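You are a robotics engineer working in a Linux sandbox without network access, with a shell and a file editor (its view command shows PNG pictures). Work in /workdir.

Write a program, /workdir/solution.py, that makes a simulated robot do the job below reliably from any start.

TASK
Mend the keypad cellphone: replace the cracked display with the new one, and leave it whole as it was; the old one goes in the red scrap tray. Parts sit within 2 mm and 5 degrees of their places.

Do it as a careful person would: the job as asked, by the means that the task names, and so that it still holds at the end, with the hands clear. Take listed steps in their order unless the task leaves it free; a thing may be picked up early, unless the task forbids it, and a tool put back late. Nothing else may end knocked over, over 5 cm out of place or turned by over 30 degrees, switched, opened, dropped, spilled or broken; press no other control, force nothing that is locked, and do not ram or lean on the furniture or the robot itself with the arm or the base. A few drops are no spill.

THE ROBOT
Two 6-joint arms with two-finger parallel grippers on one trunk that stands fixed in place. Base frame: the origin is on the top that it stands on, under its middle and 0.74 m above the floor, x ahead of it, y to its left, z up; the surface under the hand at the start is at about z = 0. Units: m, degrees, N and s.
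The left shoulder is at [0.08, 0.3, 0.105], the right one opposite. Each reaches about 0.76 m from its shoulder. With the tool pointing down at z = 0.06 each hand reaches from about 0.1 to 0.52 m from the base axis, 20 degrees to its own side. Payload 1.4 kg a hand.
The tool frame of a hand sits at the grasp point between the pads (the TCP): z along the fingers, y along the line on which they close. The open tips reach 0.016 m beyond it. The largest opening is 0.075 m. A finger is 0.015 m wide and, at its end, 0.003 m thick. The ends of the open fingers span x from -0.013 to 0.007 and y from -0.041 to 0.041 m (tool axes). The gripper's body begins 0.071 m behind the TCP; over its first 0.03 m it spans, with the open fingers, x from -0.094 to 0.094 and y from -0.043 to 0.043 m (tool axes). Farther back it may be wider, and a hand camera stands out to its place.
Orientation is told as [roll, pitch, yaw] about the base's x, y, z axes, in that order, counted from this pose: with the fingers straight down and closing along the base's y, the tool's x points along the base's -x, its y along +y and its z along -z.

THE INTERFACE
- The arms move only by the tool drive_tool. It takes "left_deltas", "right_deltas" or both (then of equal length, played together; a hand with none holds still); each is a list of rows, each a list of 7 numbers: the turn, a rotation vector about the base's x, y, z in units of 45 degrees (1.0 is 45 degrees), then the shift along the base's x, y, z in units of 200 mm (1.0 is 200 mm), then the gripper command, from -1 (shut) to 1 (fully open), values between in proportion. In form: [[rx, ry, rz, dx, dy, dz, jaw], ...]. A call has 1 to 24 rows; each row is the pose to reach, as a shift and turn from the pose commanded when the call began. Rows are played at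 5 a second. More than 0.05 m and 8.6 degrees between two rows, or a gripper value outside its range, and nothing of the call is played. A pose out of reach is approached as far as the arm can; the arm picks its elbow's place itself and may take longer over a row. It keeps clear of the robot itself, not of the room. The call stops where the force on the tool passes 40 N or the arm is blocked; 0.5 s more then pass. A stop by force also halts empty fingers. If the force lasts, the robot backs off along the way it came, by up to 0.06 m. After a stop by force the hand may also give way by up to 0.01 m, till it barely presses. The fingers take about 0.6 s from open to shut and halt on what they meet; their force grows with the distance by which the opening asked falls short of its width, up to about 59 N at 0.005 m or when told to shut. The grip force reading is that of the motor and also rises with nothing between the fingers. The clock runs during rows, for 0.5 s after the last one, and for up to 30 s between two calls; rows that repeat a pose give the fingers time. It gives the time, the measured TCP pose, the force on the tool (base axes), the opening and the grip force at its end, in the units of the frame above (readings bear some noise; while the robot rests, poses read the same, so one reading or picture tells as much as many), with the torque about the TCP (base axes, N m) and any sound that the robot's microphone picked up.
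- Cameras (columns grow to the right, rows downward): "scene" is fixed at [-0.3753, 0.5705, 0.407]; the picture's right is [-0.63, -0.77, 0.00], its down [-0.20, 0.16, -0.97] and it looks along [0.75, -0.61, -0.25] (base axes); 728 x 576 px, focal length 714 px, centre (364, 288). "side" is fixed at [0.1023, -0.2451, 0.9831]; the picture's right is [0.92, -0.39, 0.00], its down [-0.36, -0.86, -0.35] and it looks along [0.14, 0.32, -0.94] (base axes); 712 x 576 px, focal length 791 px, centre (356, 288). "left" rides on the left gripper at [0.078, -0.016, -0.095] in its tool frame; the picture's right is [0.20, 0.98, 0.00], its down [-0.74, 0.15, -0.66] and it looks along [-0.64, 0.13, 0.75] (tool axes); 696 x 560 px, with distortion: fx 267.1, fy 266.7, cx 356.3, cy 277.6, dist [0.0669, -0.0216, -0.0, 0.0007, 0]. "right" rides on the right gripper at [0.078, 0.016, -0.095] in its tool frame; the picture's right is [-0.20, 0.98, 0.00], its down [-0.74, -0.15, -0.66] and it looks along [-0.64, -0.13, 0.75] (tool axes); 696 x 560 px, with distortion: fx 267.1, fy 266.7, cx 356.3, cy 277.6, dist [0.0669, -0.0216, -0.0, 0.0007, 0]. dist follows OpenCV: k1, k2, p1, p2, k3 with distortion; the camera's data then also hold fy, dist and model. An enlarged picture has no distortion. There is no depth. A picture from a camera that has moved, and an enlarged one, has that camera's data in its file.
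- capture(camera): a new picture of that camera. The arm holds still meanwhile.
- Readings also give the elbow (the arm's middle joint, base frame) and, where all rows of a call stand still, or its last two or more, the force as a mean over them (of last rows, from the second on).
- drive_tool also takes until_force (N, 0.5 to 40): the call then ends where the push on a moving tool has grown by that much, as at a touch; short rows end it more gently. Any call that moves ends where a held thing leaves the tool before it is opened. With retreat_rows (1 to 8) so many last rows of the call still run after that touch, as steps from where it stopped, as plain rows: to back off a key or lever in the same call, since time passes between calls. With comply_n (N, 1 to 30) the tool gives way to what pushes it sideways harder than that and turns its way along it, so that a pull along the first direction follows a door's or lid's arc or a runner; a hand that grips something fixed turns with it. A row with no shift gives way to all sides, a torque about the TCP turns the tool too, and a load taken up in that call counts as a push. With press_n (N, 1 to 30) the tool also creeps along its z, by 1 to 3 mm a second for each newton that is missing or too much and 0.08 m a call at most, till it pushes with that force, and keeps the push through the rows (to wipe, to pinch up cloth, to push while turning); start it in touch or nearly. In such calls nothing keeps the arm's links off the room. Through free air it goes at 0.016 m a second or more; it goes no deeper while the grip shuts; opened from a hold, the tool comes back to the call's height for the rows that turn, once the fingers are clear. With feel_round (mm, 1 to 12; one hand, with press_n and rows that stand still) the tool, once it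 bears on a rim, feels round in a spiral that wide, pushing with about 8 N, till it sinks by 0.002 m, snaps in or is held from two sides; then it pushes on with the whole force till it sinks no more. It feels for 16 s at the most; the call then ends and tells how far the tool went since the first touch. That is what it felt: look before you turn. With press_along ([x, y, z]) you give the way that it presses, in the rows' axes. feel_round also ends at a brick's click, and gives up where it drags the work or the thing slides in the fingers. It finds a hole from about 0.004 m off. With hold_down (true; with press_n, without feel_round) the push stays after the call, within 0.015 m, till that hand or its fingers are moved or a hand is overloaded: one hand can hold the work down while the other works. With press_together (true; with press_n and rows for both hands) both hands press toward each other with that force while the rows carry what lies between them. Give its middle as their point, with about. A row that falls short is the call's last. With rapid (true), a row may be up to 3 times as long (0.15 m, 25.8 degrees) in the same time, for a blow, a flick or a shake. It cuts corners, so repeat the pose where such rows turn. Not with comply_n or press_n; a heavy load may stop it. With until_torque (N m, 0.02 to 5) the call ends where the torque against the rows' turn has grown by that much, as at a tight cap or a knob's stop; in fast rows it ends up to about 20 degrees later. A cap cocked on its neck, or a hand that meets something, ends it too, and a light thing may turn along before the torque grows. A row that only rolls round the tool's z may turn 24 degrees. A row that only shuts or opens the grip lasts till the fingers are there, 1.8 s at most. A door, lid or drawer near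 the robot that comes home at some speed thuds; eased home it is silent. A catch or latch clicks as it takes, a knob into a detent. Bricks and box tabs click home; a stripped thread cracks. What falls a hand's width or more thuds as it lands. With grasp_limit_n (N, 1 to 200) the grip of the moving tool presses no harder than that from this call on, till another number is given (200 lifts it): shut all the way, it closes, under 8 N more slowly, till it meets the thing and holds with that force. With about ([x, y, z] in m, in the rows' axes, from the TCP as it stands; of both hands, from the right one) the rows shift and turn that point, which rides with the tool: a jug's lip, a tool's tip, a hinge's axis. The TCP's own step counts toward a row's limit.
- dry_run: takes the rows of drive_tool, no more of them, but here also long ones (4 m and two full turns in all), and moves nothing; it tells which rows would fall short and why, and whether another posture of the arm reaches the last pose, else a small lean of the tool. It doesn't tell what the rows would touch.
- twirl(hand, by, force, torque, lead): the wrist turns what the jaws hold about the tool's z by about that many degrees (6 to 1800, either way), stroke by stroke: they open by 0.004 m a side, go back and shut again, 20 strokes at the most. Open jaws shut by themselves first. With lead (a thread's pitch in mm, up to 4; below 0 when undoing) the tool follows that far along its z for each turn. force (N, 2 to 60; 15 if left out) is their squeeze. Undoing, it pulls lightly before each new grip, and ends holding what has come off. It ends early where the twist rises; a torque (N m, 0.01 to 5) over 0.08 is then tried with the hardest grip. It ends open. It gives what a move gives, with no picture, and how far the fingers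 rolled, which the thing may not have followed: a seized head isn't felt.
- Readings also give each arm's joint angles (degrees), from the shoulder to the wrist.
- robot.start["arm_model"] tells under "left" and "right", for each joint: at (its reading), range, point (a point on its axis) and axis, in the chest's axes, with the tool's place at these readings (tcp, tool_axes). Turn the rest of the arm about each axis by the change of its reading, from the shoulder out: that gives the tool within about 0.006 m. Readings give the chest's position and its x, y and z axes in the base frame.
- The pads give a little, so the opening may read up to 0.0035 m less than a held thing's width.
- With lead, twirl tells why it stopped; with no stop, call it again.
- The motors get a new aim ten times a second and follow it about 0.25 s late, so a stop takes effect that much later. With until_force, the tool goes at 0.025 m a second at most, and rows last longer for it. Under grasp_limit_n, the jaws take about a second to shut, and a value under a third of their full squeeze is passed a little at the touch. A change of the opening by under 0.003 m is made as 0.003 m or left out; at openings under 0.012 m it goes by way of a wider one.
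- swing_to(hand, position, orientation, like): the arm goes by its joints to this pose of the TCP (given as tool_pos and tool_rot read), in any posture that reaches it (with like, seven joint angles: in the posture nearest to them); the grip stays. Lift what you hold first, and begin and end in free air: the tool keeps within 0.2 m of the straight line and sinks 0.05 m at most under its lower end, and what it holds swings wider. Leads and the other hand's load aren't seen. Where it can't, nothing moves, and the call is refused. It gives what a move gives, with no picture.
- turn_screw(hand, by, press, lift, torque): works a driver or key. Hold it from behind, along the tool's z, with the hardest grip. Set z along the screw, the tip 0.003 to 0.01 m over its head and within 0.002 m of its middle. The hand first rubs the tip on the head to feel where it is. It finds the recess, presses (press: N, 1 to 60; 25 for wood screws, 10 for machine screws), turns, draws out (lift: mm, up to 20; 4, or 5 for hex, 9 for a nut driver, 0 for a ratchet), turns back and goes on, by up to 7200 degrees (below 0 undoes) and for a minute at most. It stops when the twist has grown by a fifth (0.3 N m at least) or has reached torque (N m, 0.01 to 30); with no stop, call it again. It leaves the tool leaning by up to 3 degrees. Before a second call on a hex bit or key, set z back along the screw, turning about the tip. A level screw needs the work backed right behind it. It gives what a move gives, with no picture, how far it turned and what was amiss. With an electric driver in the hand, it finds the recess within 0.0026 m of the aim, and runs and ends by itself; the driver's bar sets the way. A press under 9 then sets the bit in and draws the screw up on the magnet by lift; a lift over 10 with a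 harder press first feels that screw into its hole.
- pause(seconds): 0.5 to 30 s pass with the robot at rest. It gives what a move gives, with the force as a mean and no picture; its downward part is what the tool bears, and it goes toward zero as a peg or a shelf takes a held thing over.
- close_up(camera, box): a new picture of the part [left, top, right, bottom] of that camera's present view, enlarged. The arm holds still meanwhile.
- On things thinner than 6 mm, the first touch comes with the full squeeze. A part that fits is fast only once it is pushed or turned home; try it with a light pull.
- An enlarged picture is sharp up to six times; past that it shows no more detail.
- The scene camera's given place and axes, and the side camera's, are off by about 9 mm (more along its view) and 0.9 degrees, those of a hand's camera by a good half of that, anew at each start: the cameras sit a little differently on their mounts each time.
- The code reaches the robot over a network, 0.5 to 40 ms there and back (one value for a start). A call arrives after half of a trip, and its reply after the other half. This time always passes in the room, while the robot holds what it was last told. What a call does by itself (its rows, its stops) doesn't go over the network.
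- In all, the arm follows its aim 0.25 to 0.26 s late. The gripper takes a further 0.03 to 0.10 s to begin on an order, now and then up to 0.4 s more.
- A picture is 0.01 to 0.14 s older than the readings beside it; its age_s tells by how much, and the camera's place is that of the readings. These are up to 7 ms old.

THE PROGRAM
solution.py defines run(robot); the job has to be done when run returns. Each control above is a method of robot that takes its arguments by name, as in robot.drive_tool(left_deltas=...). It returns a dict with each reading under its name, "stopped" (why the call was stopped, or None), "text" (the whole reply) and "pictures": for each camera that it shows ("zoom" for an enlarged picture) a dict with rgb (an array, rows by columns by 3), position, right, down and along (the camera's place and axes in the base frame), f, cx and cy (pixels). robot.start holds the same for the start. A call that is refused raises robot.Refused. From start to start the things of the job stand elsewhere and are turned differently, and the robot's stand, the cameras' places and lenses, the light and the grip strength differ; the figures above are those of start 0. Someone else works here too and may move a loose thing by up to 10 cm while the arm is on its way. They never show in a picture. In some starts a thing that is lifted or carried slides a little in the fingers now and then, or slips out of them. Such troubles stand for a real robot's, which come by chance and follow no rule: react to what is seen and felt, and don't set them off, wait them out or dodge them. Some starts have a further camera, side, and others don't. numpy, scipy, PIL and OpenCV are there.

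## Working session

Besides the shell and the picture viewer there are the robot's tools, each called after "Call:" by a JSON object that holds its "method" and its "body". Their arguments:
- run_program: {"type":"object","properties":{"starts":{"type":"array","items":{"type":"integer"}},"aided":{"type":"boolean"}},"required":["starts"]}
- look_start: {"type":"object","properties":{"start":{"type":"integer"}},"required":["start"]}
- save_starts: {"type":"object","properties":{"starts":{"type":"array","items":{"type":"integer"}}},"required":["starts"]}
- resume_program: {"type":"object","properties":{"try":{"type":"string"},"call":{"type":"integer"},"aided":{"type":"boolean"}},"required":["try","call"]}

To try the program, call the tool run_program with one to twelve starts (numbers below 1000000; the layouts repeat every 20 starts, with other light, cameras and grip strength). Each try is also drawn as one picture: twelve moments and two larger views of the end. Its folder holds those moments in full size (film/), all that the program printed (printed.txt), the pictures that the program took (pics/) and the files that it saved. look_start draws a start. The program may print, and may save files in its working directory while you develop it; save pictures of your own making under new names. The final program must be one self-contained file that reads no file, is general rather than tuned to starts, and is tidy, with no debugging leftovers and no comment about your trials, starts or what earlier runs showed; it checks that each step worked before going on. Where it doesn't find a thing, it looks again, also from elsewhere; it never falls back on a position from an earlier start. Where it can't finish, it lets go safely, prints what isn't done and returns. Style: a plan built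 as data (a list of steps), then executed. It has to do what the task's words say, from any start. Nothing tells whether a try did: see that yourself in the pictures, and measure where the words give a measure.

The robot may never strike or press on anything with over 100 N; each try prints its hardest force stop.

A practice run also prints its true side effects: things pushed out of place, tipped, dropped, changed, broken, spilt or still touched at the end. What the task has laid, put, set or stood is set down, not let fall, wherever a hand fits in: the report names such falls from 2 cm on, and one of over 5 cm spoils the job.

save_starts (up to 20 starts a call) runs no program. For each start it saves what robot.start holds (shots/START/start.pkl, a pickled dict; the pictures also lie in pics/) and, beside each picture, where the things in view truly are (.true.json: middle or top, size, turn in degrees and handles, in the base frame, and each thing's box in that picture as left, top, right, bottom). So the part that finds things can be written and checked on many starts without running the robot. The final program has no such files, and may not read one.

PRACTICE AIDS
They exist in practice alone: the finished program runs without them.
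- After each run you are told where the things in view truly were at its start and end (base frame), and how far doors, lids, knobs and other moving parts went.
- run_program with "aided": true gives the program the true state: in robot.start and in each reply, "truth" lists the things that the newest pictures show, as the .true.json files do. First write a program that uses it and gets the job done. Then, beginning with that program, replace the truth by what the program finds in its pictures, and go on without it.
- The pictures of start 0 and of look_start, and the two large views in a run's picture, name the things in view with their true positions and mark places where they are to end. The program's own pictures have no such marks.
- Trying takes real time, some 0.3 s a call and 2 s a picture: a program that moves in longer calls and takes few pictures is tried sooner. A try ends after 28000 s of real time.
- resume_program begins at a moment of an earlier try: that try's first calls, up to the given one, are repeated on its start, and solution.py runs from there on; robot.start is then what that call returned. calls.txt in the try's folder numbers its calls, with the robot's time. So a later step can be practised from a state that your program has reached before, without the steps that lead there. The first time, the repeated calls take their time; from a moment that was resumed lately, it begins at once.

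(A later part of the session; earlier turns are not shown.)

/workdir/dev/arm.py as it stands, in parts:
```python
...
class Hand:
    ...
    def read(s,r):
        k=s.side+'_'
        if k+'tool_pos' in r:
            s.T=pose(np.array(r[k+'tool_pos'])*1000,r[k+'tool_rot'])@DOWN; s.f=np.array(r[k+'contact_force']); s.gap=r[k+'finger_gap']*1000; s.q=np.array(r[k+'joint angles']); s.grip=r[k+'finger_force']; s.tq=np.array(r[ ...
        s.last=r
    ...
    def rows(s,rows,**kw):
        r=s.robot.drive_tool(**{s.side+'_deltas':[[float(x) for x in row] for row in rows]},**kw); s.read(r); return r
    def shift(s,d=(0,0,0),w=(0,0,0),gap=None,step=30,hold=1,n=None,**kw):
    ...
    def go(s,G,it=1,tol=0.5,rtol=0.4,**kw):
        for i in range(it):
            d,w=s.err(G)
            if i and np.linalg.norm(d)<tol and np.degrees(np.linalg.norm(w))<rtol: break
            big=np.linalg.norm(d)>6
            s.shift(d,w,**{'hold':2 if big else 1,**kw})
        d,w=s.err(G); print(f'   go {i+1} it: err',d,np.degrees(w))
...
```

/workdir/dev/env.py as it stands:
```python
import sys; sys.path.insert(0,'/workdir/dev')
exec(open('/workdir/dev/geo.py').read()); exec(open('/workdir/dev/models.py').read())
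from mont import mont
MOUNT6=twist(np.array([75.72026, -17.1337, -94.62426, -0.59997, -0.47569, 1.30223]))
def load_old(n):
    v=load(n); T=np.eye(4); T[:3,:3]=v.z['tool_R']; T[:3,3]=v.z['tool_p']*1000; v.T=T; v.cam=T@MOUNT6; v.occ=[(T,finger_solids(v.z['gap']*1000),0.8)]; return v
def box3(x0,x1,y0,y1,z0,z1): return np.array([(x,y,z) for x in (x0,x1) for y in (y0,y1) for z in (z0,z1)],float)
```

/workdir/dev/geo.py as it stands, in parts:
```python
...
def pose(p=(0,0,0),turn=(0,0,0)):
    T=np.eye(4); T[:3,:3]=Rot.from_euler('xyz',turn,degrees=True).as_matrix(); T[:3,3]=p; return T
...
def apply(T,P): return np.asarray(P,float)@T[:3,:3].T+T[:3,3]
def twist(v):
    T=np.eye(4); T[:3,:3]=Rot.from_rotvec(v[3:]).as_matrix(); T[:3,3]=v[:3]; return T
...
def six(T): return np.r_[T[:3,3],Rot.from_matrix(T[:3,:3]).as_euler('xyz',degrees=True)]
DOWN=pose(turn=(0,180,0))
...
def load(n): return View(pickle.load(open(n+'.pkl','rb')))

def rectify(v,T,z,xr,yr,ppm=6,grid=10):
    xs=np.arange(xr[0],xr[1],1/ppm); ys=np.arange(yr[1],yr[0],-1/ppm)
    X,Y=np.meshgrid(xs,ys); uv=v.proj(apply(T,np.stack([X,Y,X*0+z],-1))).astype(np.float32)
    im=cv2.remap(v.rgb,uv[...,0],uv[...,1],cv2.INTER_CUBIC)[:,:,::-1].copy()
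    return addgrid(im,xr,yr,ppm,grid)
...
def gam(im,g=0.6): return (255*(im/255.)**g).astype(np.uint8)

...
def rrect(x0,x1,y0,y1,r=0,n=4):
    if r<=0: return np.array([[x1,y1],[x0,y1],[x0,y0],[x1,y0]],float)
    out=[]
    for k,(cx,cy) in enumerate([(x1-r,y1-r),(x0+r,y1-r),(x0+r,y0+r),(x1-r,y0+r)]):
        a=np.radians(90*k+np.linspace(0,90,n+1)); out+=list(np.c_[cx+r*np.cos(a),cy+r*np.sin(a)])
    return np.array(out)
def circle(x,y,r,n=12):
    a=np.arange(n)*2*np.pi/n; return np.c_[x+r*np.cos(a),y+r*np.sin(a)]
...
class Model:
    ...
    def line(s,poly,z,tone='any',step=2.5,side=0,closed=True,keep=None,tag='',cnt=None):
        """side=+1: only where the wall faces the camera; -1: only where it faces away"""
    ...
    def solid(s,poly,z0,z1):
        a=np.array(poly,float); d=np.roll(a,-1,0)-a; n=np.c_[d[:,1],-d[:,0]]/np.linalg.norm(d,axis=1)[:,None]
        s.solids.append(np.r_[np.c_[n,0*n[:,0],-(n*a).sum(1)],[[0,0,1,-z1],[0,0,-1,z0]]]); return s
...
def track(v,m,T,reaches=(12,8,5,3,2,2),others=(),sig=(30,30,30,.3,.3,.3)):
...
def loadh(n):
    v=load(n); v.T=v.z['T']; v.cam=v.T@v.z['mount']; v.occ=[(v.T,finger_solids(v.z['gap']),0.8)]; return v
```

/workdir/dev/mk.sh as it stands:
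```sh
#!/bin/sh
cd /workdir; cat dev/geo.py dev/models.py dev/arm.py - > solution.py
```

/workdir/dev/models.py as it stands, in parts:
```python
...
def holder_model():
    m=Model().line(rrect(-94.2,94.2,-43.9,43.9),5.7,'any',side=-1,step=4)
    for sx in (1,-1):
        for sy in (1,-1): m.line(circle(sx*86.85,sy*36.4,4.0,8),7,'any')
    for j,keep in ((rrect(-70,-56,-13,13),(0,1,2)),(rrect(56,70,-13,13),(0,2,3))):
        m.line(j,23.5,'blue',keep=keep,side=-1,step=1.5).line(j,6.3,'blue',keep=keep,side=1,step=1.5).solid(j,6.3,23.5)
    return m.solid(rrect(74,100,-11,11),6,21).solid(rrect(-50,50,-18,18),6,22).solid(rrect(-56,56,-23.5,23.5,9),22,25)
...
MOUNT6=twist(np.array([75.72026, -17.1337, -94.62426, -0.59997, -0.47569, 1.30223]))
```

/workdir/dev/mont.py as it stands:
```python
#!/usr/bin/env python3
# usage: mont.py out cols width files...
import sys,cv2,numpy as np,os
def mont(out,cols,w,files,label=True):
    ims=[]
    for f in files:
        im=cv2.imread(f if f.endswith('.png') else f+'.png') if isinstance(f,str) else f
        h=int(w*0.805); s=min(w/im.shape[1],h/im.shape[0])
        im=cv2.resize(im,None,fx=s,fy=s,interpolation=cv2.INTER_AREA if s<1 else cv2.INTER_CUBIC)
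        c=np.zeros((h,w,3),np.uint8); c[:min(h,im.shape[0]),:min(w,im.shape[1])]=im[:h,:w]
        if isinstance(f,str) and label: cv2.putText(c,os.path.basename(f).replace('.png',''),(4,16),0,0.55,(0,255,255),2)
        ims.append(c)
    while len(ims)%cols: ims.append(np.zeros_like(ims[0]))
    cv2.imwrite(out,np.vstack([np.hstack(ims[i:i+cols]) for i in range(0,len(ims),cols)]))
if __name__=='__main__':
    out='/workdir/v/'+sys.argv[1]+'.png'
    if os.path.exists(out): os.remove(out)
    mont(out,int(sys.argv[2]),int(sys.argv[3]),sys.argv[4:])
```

View /workdir/v/a.png

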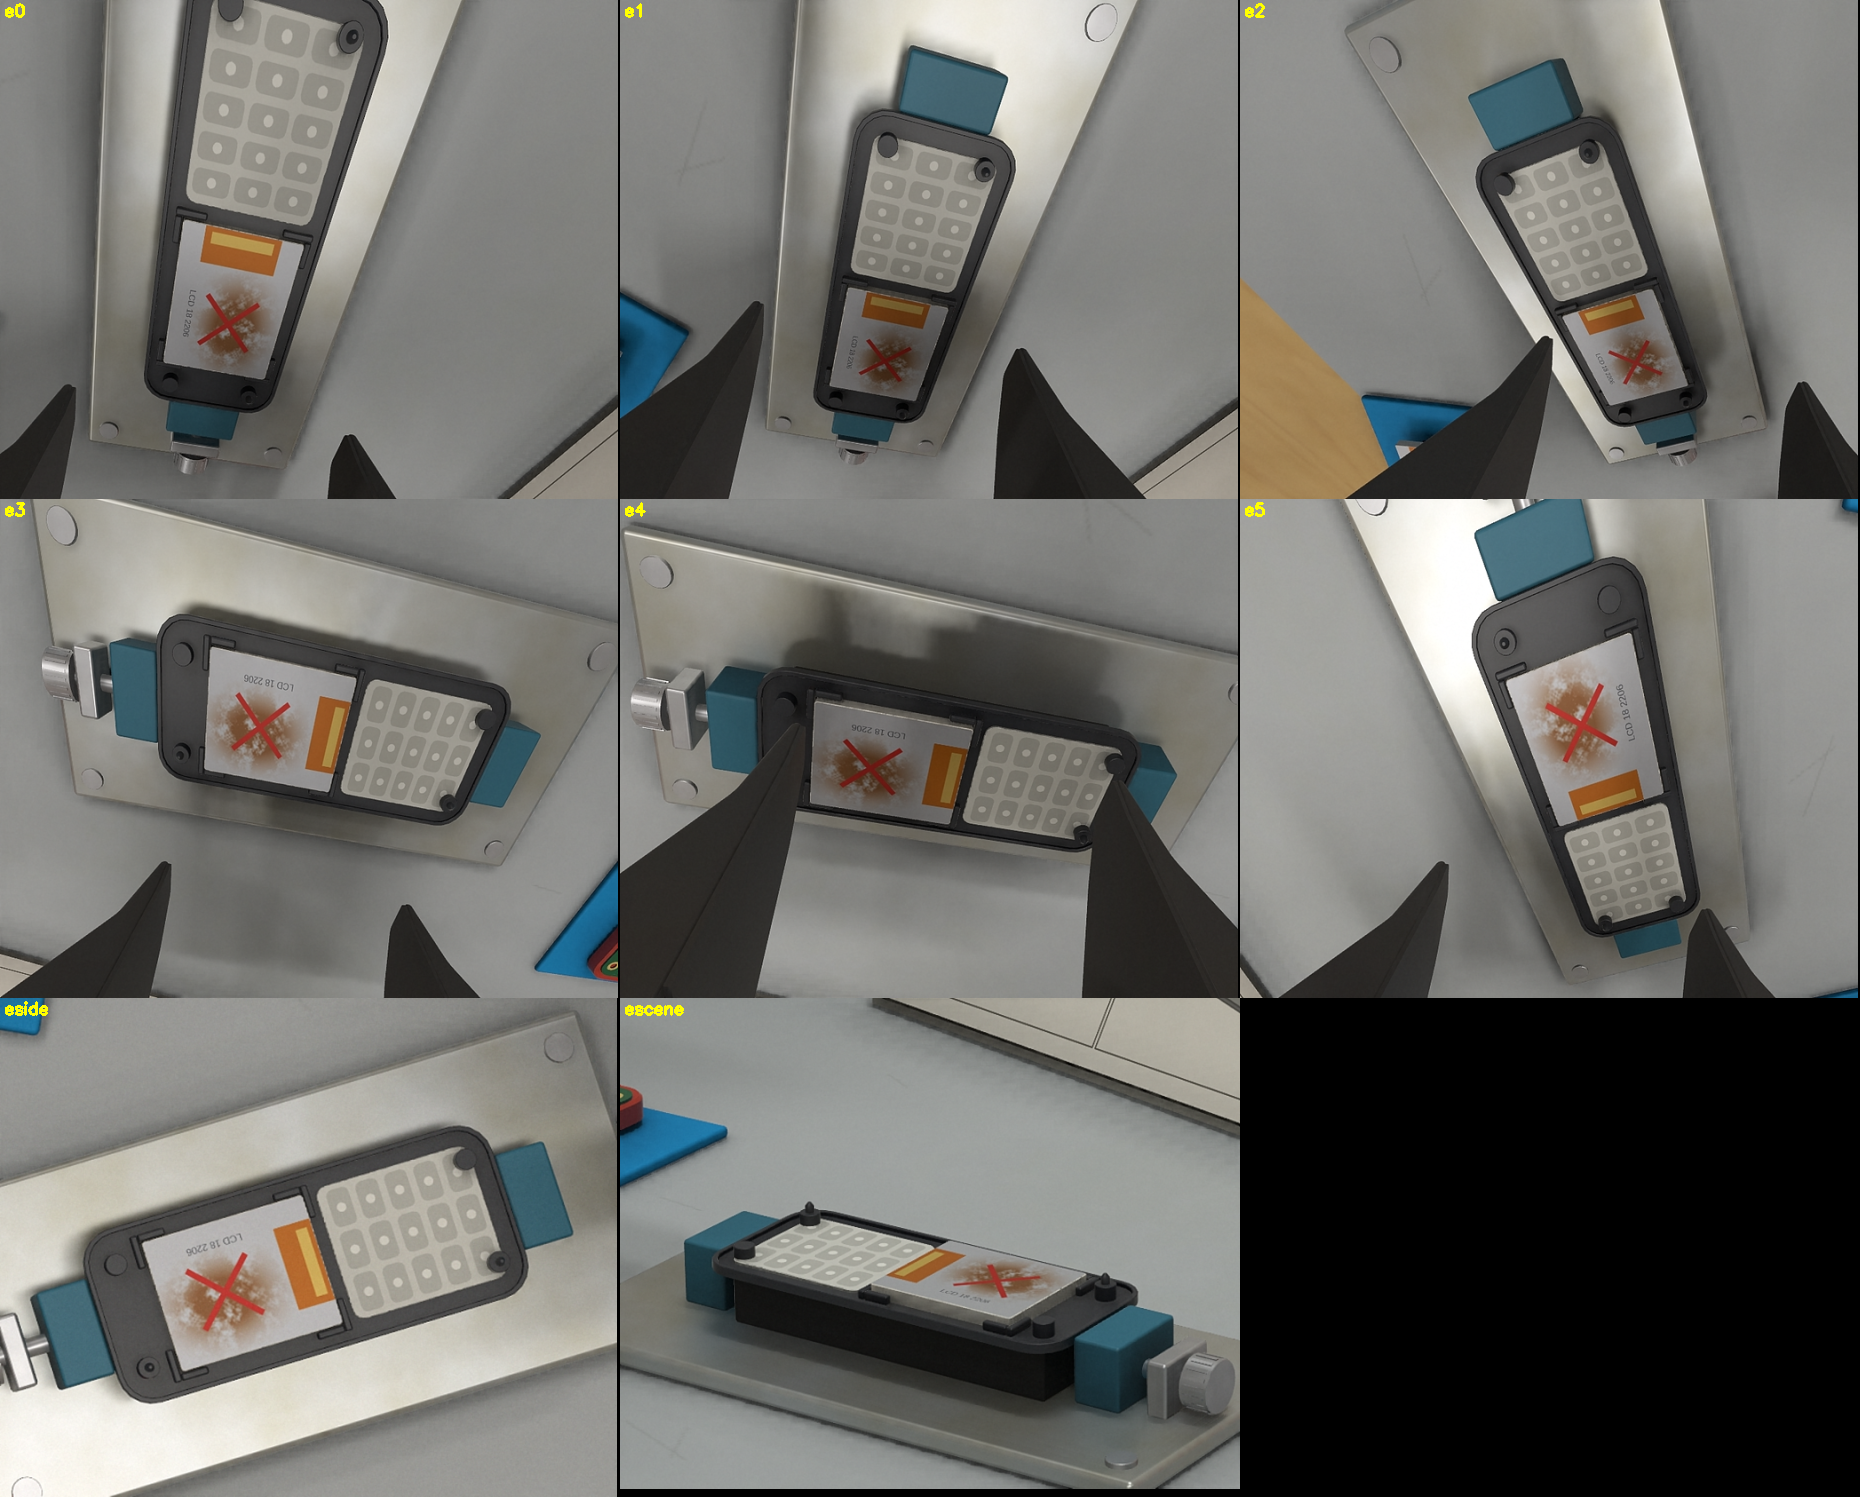

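```bash
cd /workdir; cat > /tmp/a.py <<'EOF'
exec(open('/workdir/dev/env.py').read())
R='runs/008_start6/'
disp=Model().line(rrect(-4,40,-17.5,17.5),27,'light').line(rrect(-4,6,-11,11),27,'yellow',keep=(0,2,3)).solid(rrect(-4,40,-17.5,17.5),23,27)
M=holder_model()+disp
ims=[];obs=[]
for k in range(6):
    v=loadh(R+f'e{k}'); H=pose((355.5,145,0),(2.5,-3.2,-91))
    H,q=track(v,M,H,(60,40,30,20,12,8,5,3,2,2),v.occ,sig=(10,10,10,.03,.03,.03)); print(six(H),q)
    obs.append((v.z,H))
    if k in (0,3,4,5): ims.append(gam(rectify(v,H,25,(-62,62),(-28,28),ppm=12),0.55))
cv2.imwrite('v/a.png',np.vstack(ims[1:]))
pickle.dump(obs,open('v/obs_e.pkl','wb'))
im=cv2.imread(R+'escene.png'); cv2.imwrite('v/b.png',gam(cv2.resize(im[200:470,80:640],None,fx=3,fy=3,interpolation=cv2.INTER_CUBIC),0.55))
EOF
python3 /tmp/a.py
```

```text
[355.05 142.47  -1.43   2.35  -3.65 -90.8 ] {'n': 214, 'frac': np.float64(0.780373831775701), 'rms': np.float64(0.3983724844676706), 'sd': array([0.04, 0.02, 0.08, 0.07, 0.05, 0.03])}
[355.7  144.87   1.5    2.9   -3.61 -90.91] {'n': 269, 'frac': np.float64(0.7211895910780669), 'rms': np.float64(0.3493772508478623), 'sd': array([0.02, 0.02, 0.05, 0.07, 0.05, 0.02])}
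[355.99 144.55   2.23   3.04  -3.02 -91.12] {'n': 226, 'frac': np.float64(0.831858407079646), 'rms': np.float64(0.42634398566610016), 'sd': array([0.02, 0.04, 0.09, 0.07, 0.06, 0.04])}
[359.63 150.98  -2.25   4.57  -2.46 -90.66] {'n': 292, 'frac': np.float64(0.8184931506849316), 'rms': np.float64(0.44605009054150346), 'sd': array([0.02, 0.02, 0.05, 0.06, 0.04, 0.03])}
[357.64 148.13   1.98   4.01  -2.5  -90.84] {'n': 202, 'frac': np.float64(0.8168316831683168), 'rms': np.float64(0.42751791932644256), 'sd': array([0.03, 0.04, 0.05, 0.06, 0.04, 0.04])}
[358.77 153.3    3.1    2.82  -1.86 -90.59] {'n': 254, 'frac': np.float64(0.8622047244094488), 'rms': np.float64(0.4403334362624935), 'sd': array([0.02, 0.02, 0.06, 0.06, 0.05, 0.02])}
```

View /workdir/v/a.png

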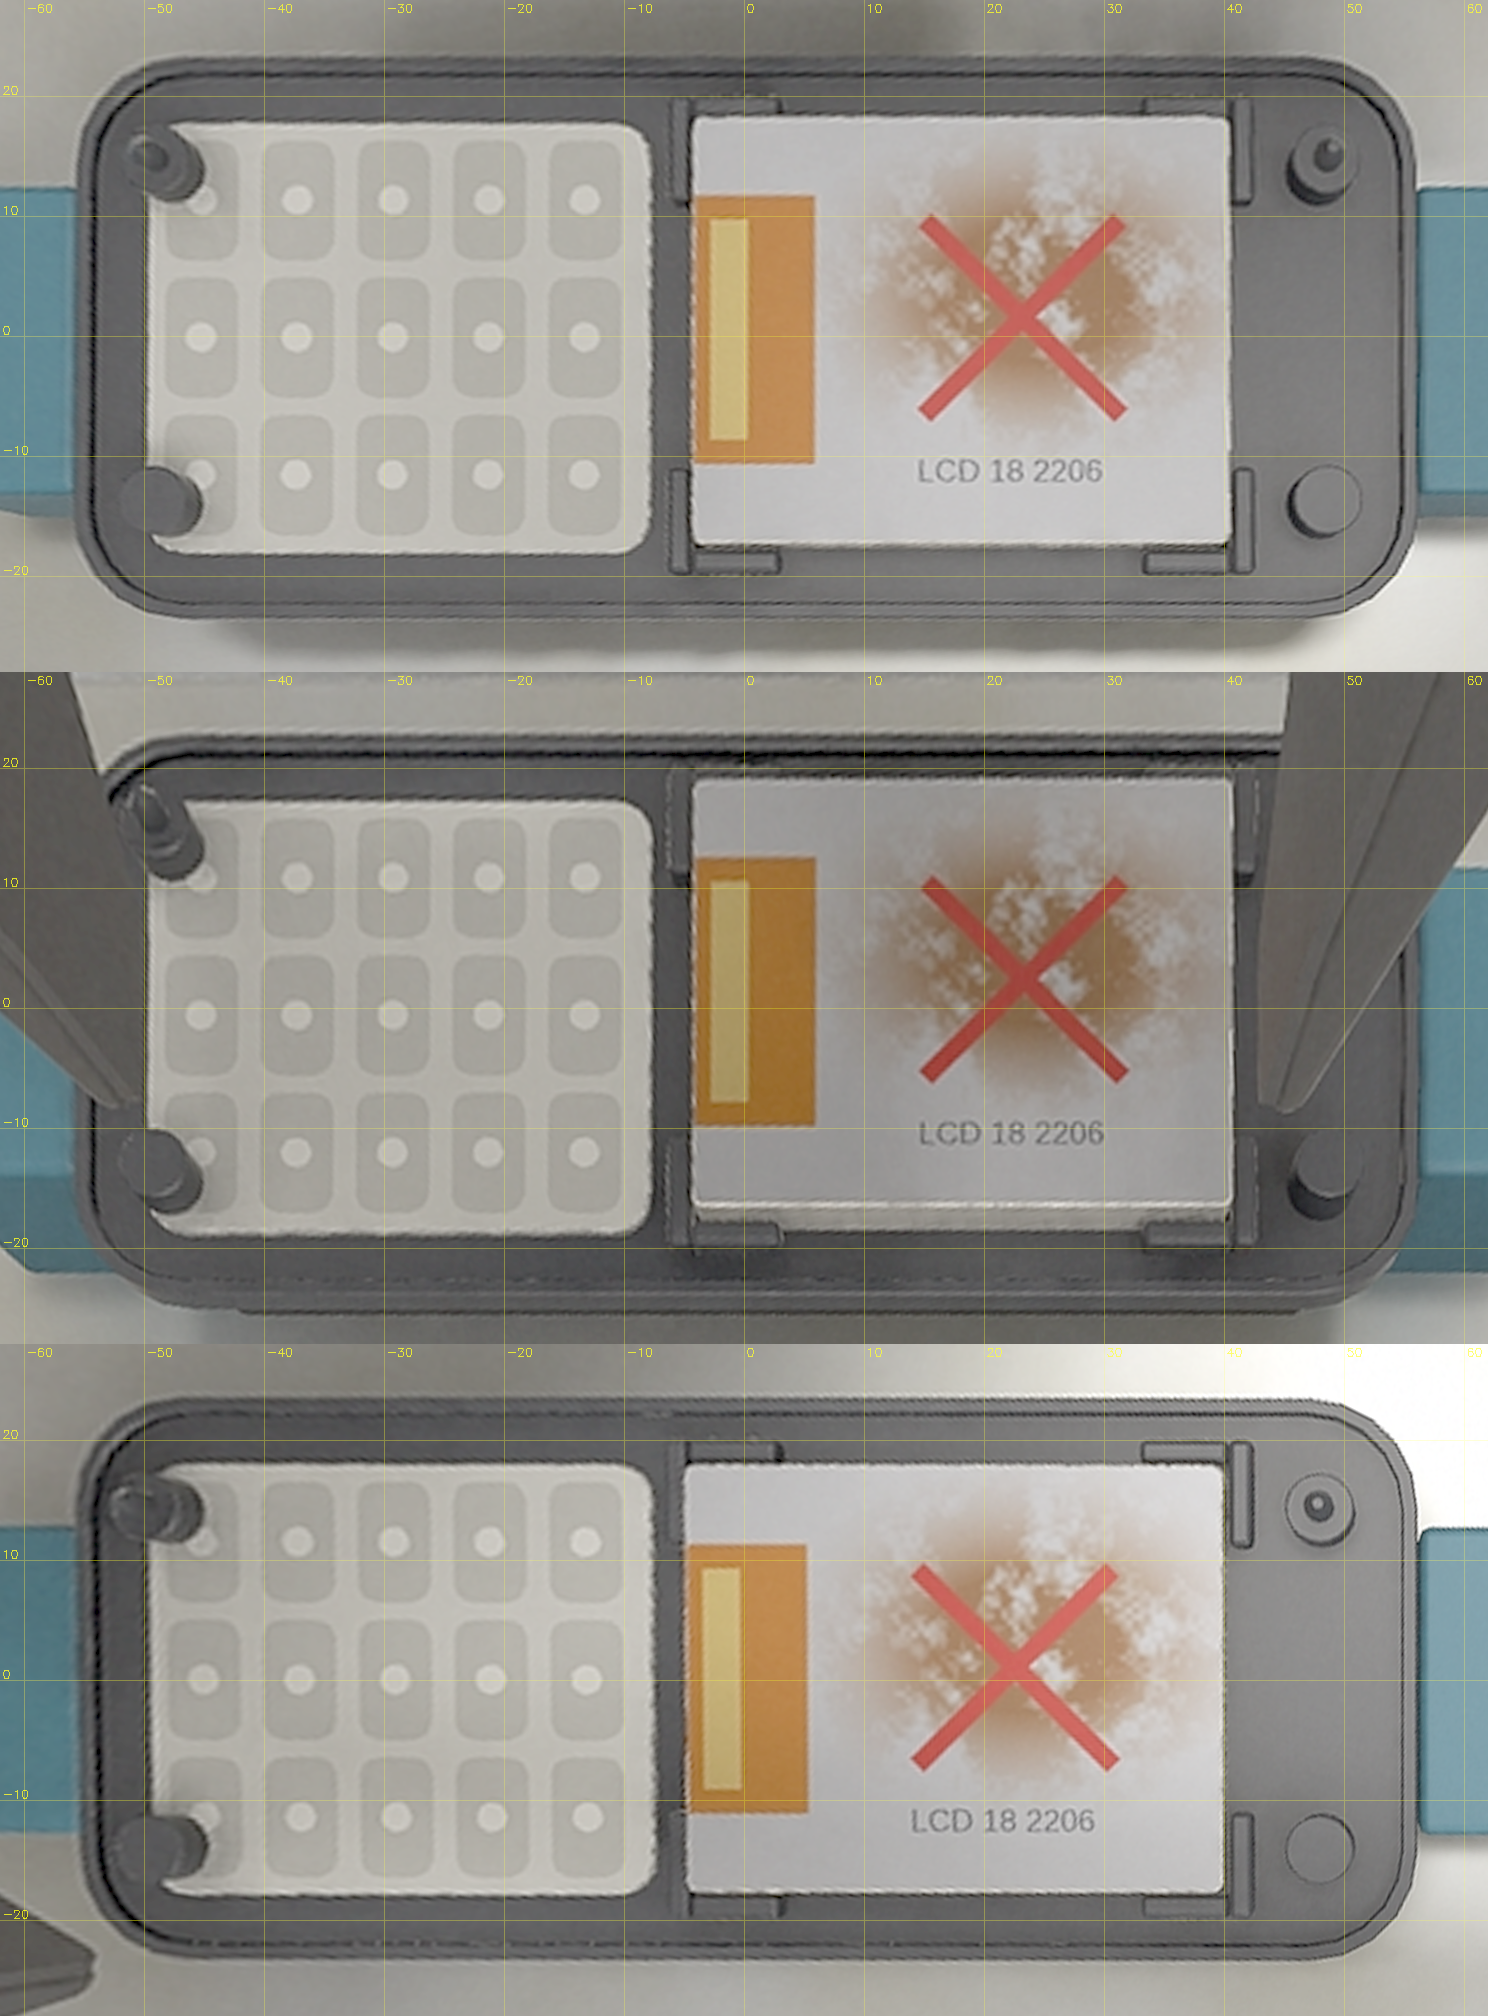

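View /workdir/v/b.png

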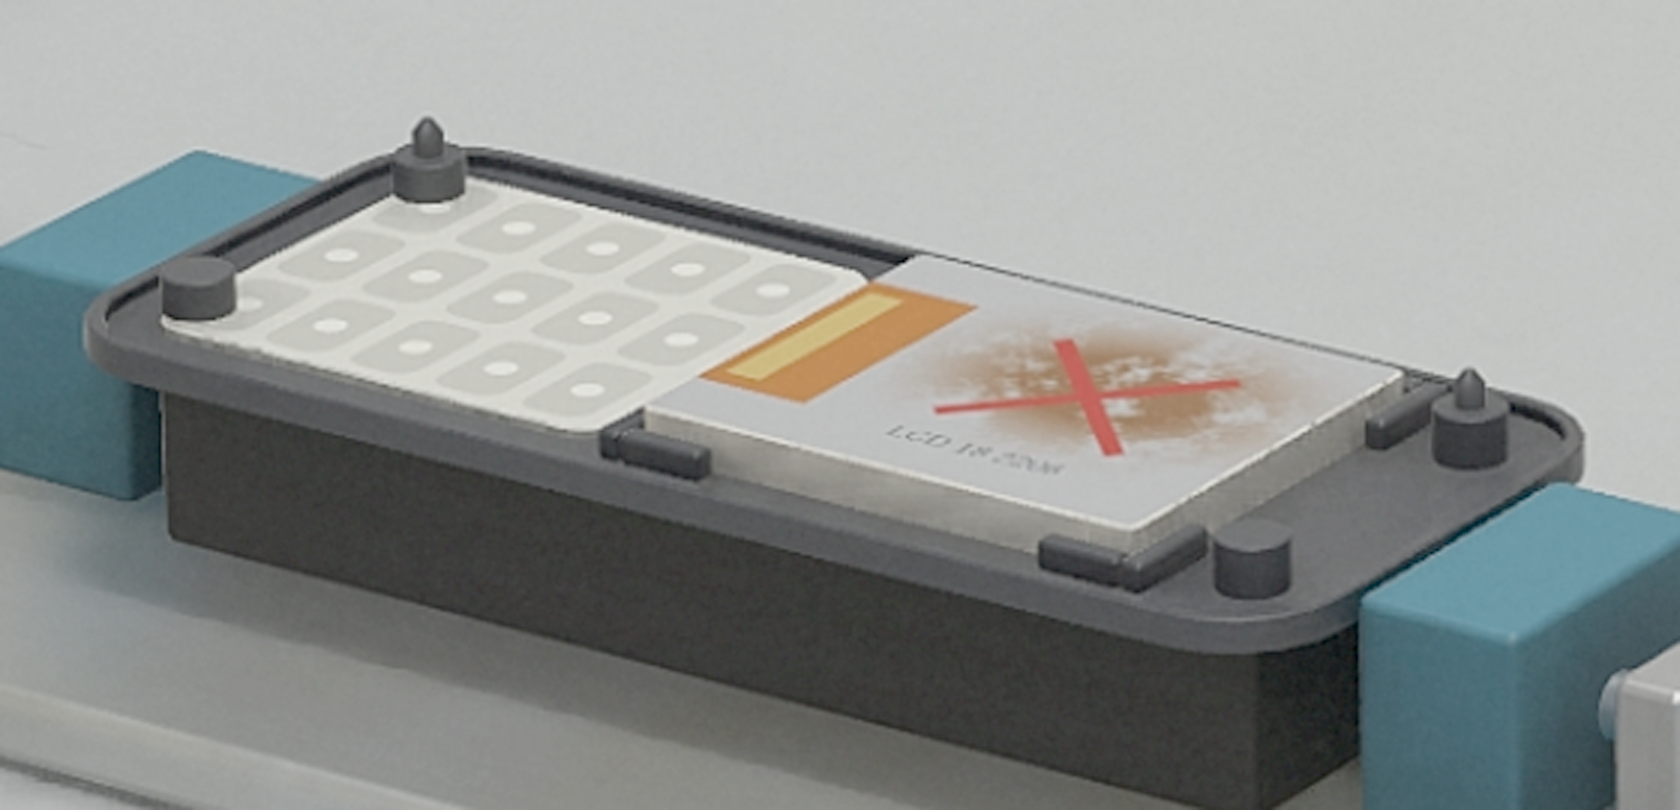

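```bash
cd /workdir; python3 - <<'EOF'
import pickle
s=pickle.load(open('shots/6/start.pkl','rb'))
import pprint; pprint.pprint(s['arm_model']['left'],width=200)
print([k for k in s])
EOF
dev/mk.sh <<'EOF'
def run(robot):
    L=Hand(robot,'left',MOUNT6); log=[]; rng=np.random.default_rng(0)
    L.shift([-80,0,30]); L.go(pose((330,160,75),(0,0,-90))@DOWN,it=3,hold=3)
    def do(tag,rows):
        T0=L.T.copy(); L.rows(rows); log.append((tag,np.array(rows),T0,L.T.copy(),L.q.copy(),L.f.copy(),L.t))
    def row(d,w=(0,0,0)): return [*(np.array(w)/45),*(np.array(d)/200),1]
    for i in range(6): do('zero',[row((0,0,0))])
    for ax in range(6):
        for sg,n in ((1,8),(-1,16),(1,8)):
            for i in range(n):
                v=np.zeros(6); v[ax]=sg*(0.5 if ax<3 else 0.3); do(f'ax{ax}',[row(v[:3],v[3:])]*2)
    pickle.dump(log,open('log.pkl','wb'))
EOF
```

```text
{'at': [0.28, 24.43, 0.0, 77.61, 77.43, 89.43, 0.71],
 'axis': [[0.0, 0.0, -1.0], [0.0049, 1.0, 0.0], [0.0, 0.0, 0.0], [0.0049, 1.0, 0.0], [0.0049, 1.0, 0.0], [0.9999, -0.0049, 0.0093], [-0.0092, 0.01, 0.9999]],
 'point': [[0.06, 0.3, -0.0409], [0.08, 0.2999, 0.0], [0.08, 0.2999, 0.0], [0.1892, 0.2993, 0.2404], [0.4413, 0.2981, 0.248], [0.4815, 0.2979, 0.1743], [0.4423, 0.2978, 0.1387]],
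 'range': [[-148.0, 173.0], [-88.0, 118.0], [0.0, 0.0], [2.0, 175.0], [-88.0, 88.0], [2.0, 178.0], [-118.0, 118.0]],
 'slides': [False, False, False, False, False, False, False],
 'tcp': [0.3995, 0.2961, 0.0073],
 'tool_axes': [[-0.9999, -0.0074, -0.0092], [-0.0073, 0.9999, -0.0101], [0.0092, -0.01, -0.9999]]}
['stopped', 'text', 't', 'left_tool_pos', 'left_tool_rot', 'left_contact_force', 'left_torque', 'left_finger_gap', 'left_finger_force', 'left_joint angles', 'left_elbow', 'right_tool_pos', 'right_tool_rot', 'right_contact_force', 'right_torque', 'right_finger_gap', 'right_finger_force', 'right_joint angles', 'right_elbow', 'chest position', 'chest axes', 'pictures', 'arm_model']
```

Call:
{"method": "run_program", "body": {"starts": [6], "aided": true}}

```text
start 6: the program ran to its end; ended at 189 s after 201 calls; force stops 0; side effects: none; picture: runs/009_start6/film.png
truly, at the start (base frame, m): new display middle [0.227, 0.094, 0.014], turned -116.0 degrees; grey chassis middle [0.355, 0.16, 0.031], turned -90.0 degrees; red back cover middle [0.355, 0.16, 0.035], turned -90.0 degrees; scrap top [0.415, -0.07, 0.004], turned -90.0 degrees; ribbed parts rest middle [0.35, 0.385, 0.006], turned -90.0 degrees; red scrap tray middle [0.415, -0.07, 0.013], turned -90.0 degrees; leaflet middle [0.625, 0.124, 0.133], turned -104.0 degrees; spare part rest middle [0.227, 0.094, 0.006], turned -116.0 degrees
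truly, at the end (base frame, m): new display middle [0.227, 0.094, 0.014], turned -116.0 degrees; grey chassis middle [0.355, 0.16, 0.031], turned -90.0 degrees; red back cover middle [0.355, 0.16, 0.035], turned -90.0 degrees; scrap top [0.415, -0.07, 0.004], turned -90.0 degrees; spare part rest middle [0.227, 0.094, 0.006], turned -116.0 degrees; ribbed parts rest middle [0.35, 0.385, 0.006], turned -90.0 degrees; red scrap tray middle [0.415, -0.07, 0.013], turned -90.0 degrees; leaflet middle [0.625, 0.124, 0.133], turned -104.0 degrees
   go 3 it: err [-0.2 -0.1  0.2] [ 0.2 -0.   0.2]
```

```bash
cd /workdir; python3 -c "import matplotlib; print(matplotlib.__version__)"; cat > dev/kin.py <<'EOF'
class Chain:
    def __init__(s,m,chest=(0,0,105.1)):
        k=[0,1,3,4,5,6]; s.k=k
        s.at=np.array(m['at'])[k]; s.axis=np.array(m['axis'])[k]; s.axis/=np.linalg.norm(s.axis,axis=1)[:,None]
        s.point=np.array(m['point'])[k]*1000+chest; s.range=np.array(m['range'])[k]
        u,_,vt=np.linalg.svd(np.array(m['tool_axes']).T); s.T0=np.eye(4); s.T0[:3,:3]=u@vt; s.T0[:3,3]=np.array(m['tcp'])*1000+chest
    def fk(s,q):
        T=np.eye(4); ax=[]; pt=[]
        for a,p,d in zip(s.axis,s.point,np.radians(q-s.at)):
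            ax.append(T[:3,:3]@a); pt.append(apply(T,p)); S=twist(np.r_[0,0,0,a*d]); S[:3,3]=p-S[:3,:3]@p; T=T@S
        T=T@s.T0; ax=np.array(ax); pt=np.array(pt)
        return T,np.r_[np.cross(ax,T[:3,3]-pt).T,ax.T]*np.pi/180
    def ik(s,G,q):
        q=np.array(q,float)
        for i in range(30):
            T,J=s.fk(q); e=diff(G,T); dq=np.linalg.solve(J,e); q=q+dq*min(1,20/max(abs(dq).max(),1e-9))
            if abs(dq).max()<1e-4: break
        return q
def diff(G,T): return np.r_[G[:3,3]-T[:3,3],Rot.from_matrix(G[:3,:3]@T[:3,:3].T).as_rotvec()]
def moved(T,e):
    G=T.copy(); G[:3,3]+=e[:3]; G[:3,:3]=Rot.from_rotvec(e[3:]).as_matrix()@T[:3,:3]; return G
EOF
cat > dev/plot.py <<'EOF'
def plot(series,w=600,h=260,title='',xy=False):
    im=np.full((h,w,3),255,np.uint8); cols=[(200,0,0),(0,0,220),(0,150,0),(200,0,200),(0,150,200),(0,0,0)]
    S=[(np.asarray(s[0],float),np.asarray(s[1],float)) if xy else (np.arange(len(s)),np.asarray(s,float)) for s in series]
    x0=min(s[0].min() for s in S); x1=max(s[0].max() for s in S); y0=min(s[1].min() for s in S); y1=max(s[1].max() for s in S)+1e-9
    for t in np.linspace(0,1,5):
        y=int(h-12-t*(h-34)); cv2.line(im,(45,y),(w,y),(225,225,225),1); cv2.putText(im,f'{y0+t*(y1-y0):.2f}',(0,y+4),0,.38,(0,0,0),1)
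    for c,(x,y) in zip(cols,S):
        p=np.c_[48+(x-x0)/(x1-x0+1e-9)*(w-55),h-12-(y-y0)/(y1-y0)*(h-34)].astype(int)
        cv2.polylines(im,[p],False,c,1,cv2.LINE_AA)
        for q in p: cv2.circle(im,tuple(int(a) for a in q),2,c,-1)
    cv2.putText(im,f'{title} x:{x0:.2f}..{x1:.2f}',(50,13),0,.45,(0,0,0),1); return im
def sheet(ims,cols,out='/workdir/v/a.png'):
    while len(ims)%cols: ims.append(ims[0]*0)
    cv2.imwrite(out,np.vstack([np.hstack(ims[i:i+cols]) for i in range(0,len(ims),cols)]))
EOF
echo "exec(open('/workdir/dev/kin.py').read()); exec(open('/workdir/dev/plot.py').read())" >> dev/env.py
cat > /tmp/a.py <<'EOF'
exec(open('/workdir/dev/env.py').read())
st=pickle.load(open('shots/6/start.pkl','rb')); C=Chain(st['arm_model']['left'])
log=pickle.load(open('runs/009_start6/log.pkl','rb'))
cmd=log[0][2].copy(); q=log[0][4][C.k]; Q=[];QC=[];R=[];E=[];F=[]
for tag,rows,T0,T1,qr,f,t in log:
    r=rows[-1]; cmd=moved(cmd,np.r_[r[3:6]*200,r[:3]*np.pi/4]); Q.append(C.ik(T1,q)); QC.append(C.ik(cmd,q)); R.append(qr[C.k]); E.append(diff(T1,cmd)*[1,1,1,57.3,57.3,57.3]); F.append(f)
Q,QC,R,E,F=map(np.array,(Q,QC,R,E,F))
print(Q[0]-R[0]); print(np.c_[E[:14],F[:14]])
ims=[plot([QC[:,j],Q[:,j]],w=900,h=250,title=f'joint {j} cmd blue, read red') for j in range(6)]+[plot([E[:,j]],w=900,h=250,title=f'err {j}') for j in range(6)]
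sheet([ims[i//2+6*(i%2)] for i in range(12)],2)
EOF
python3 /tmp/a.py
```

```text
[ 0.06  0.01  0.07 -0.09  0.04 -0.04]
[[ 0.   0.1  0.   0.   0.   0.   0.3 -0.2 -0.5]
 [ 0.   0.1  0.   0.   0.   0.   0.9 -0.3  0.3]
 [ 0.   0.1  0.   0.   0.   0.   1.1  0.1  1.8]
 [ 0.   0.1  0.   0.   0.   0.   0.9 -0.4  0.3]
 [ 0.   0.1  0.   0.   0.   0.  -0.6 -0.5  1.1]
 [ 0.   0.1  0.   0.   0.   0.   0.1 -1.   1.2]
 [-0.1  0.5 -0.1  0.   0.   0.   0.5  0.6 -0.4]
 [-0.6  0.5 -0.1  0.   0.   0.  -1.2  0.5 -0.1]
 [-0.5  0.5 -0.1  0.   0.   0.  -3.3  2.6 -0.8]
 [-1.   0.4  0.   0.   0.   0.  -2.4  2.  -0.8]
 [-0.6 -0.1  0.2 -0.  -0.1  0.  -3.5  1.9 -1. ]
 [ 0.  -0.5  0.1 -0.1 -0.1  0.  -3.3  2.9 -0.8]
 [ 0.  -0.3  0.2 -0.1 -0.1  0.  -3.1  0.7 -0.9]
 [-0.5 -0.4  0.4 -0.1 -0.1  0.  -2.5  1.6 -0.9]]Traceback (most recent call last):
  File "<string>", line 1, in <module>
    import matplotlib; print(matplotlib.__version__)
    ^^^^^^^^^^^^^^^^^
ModuleNotFoundError: No module named 'matplotlib'
```

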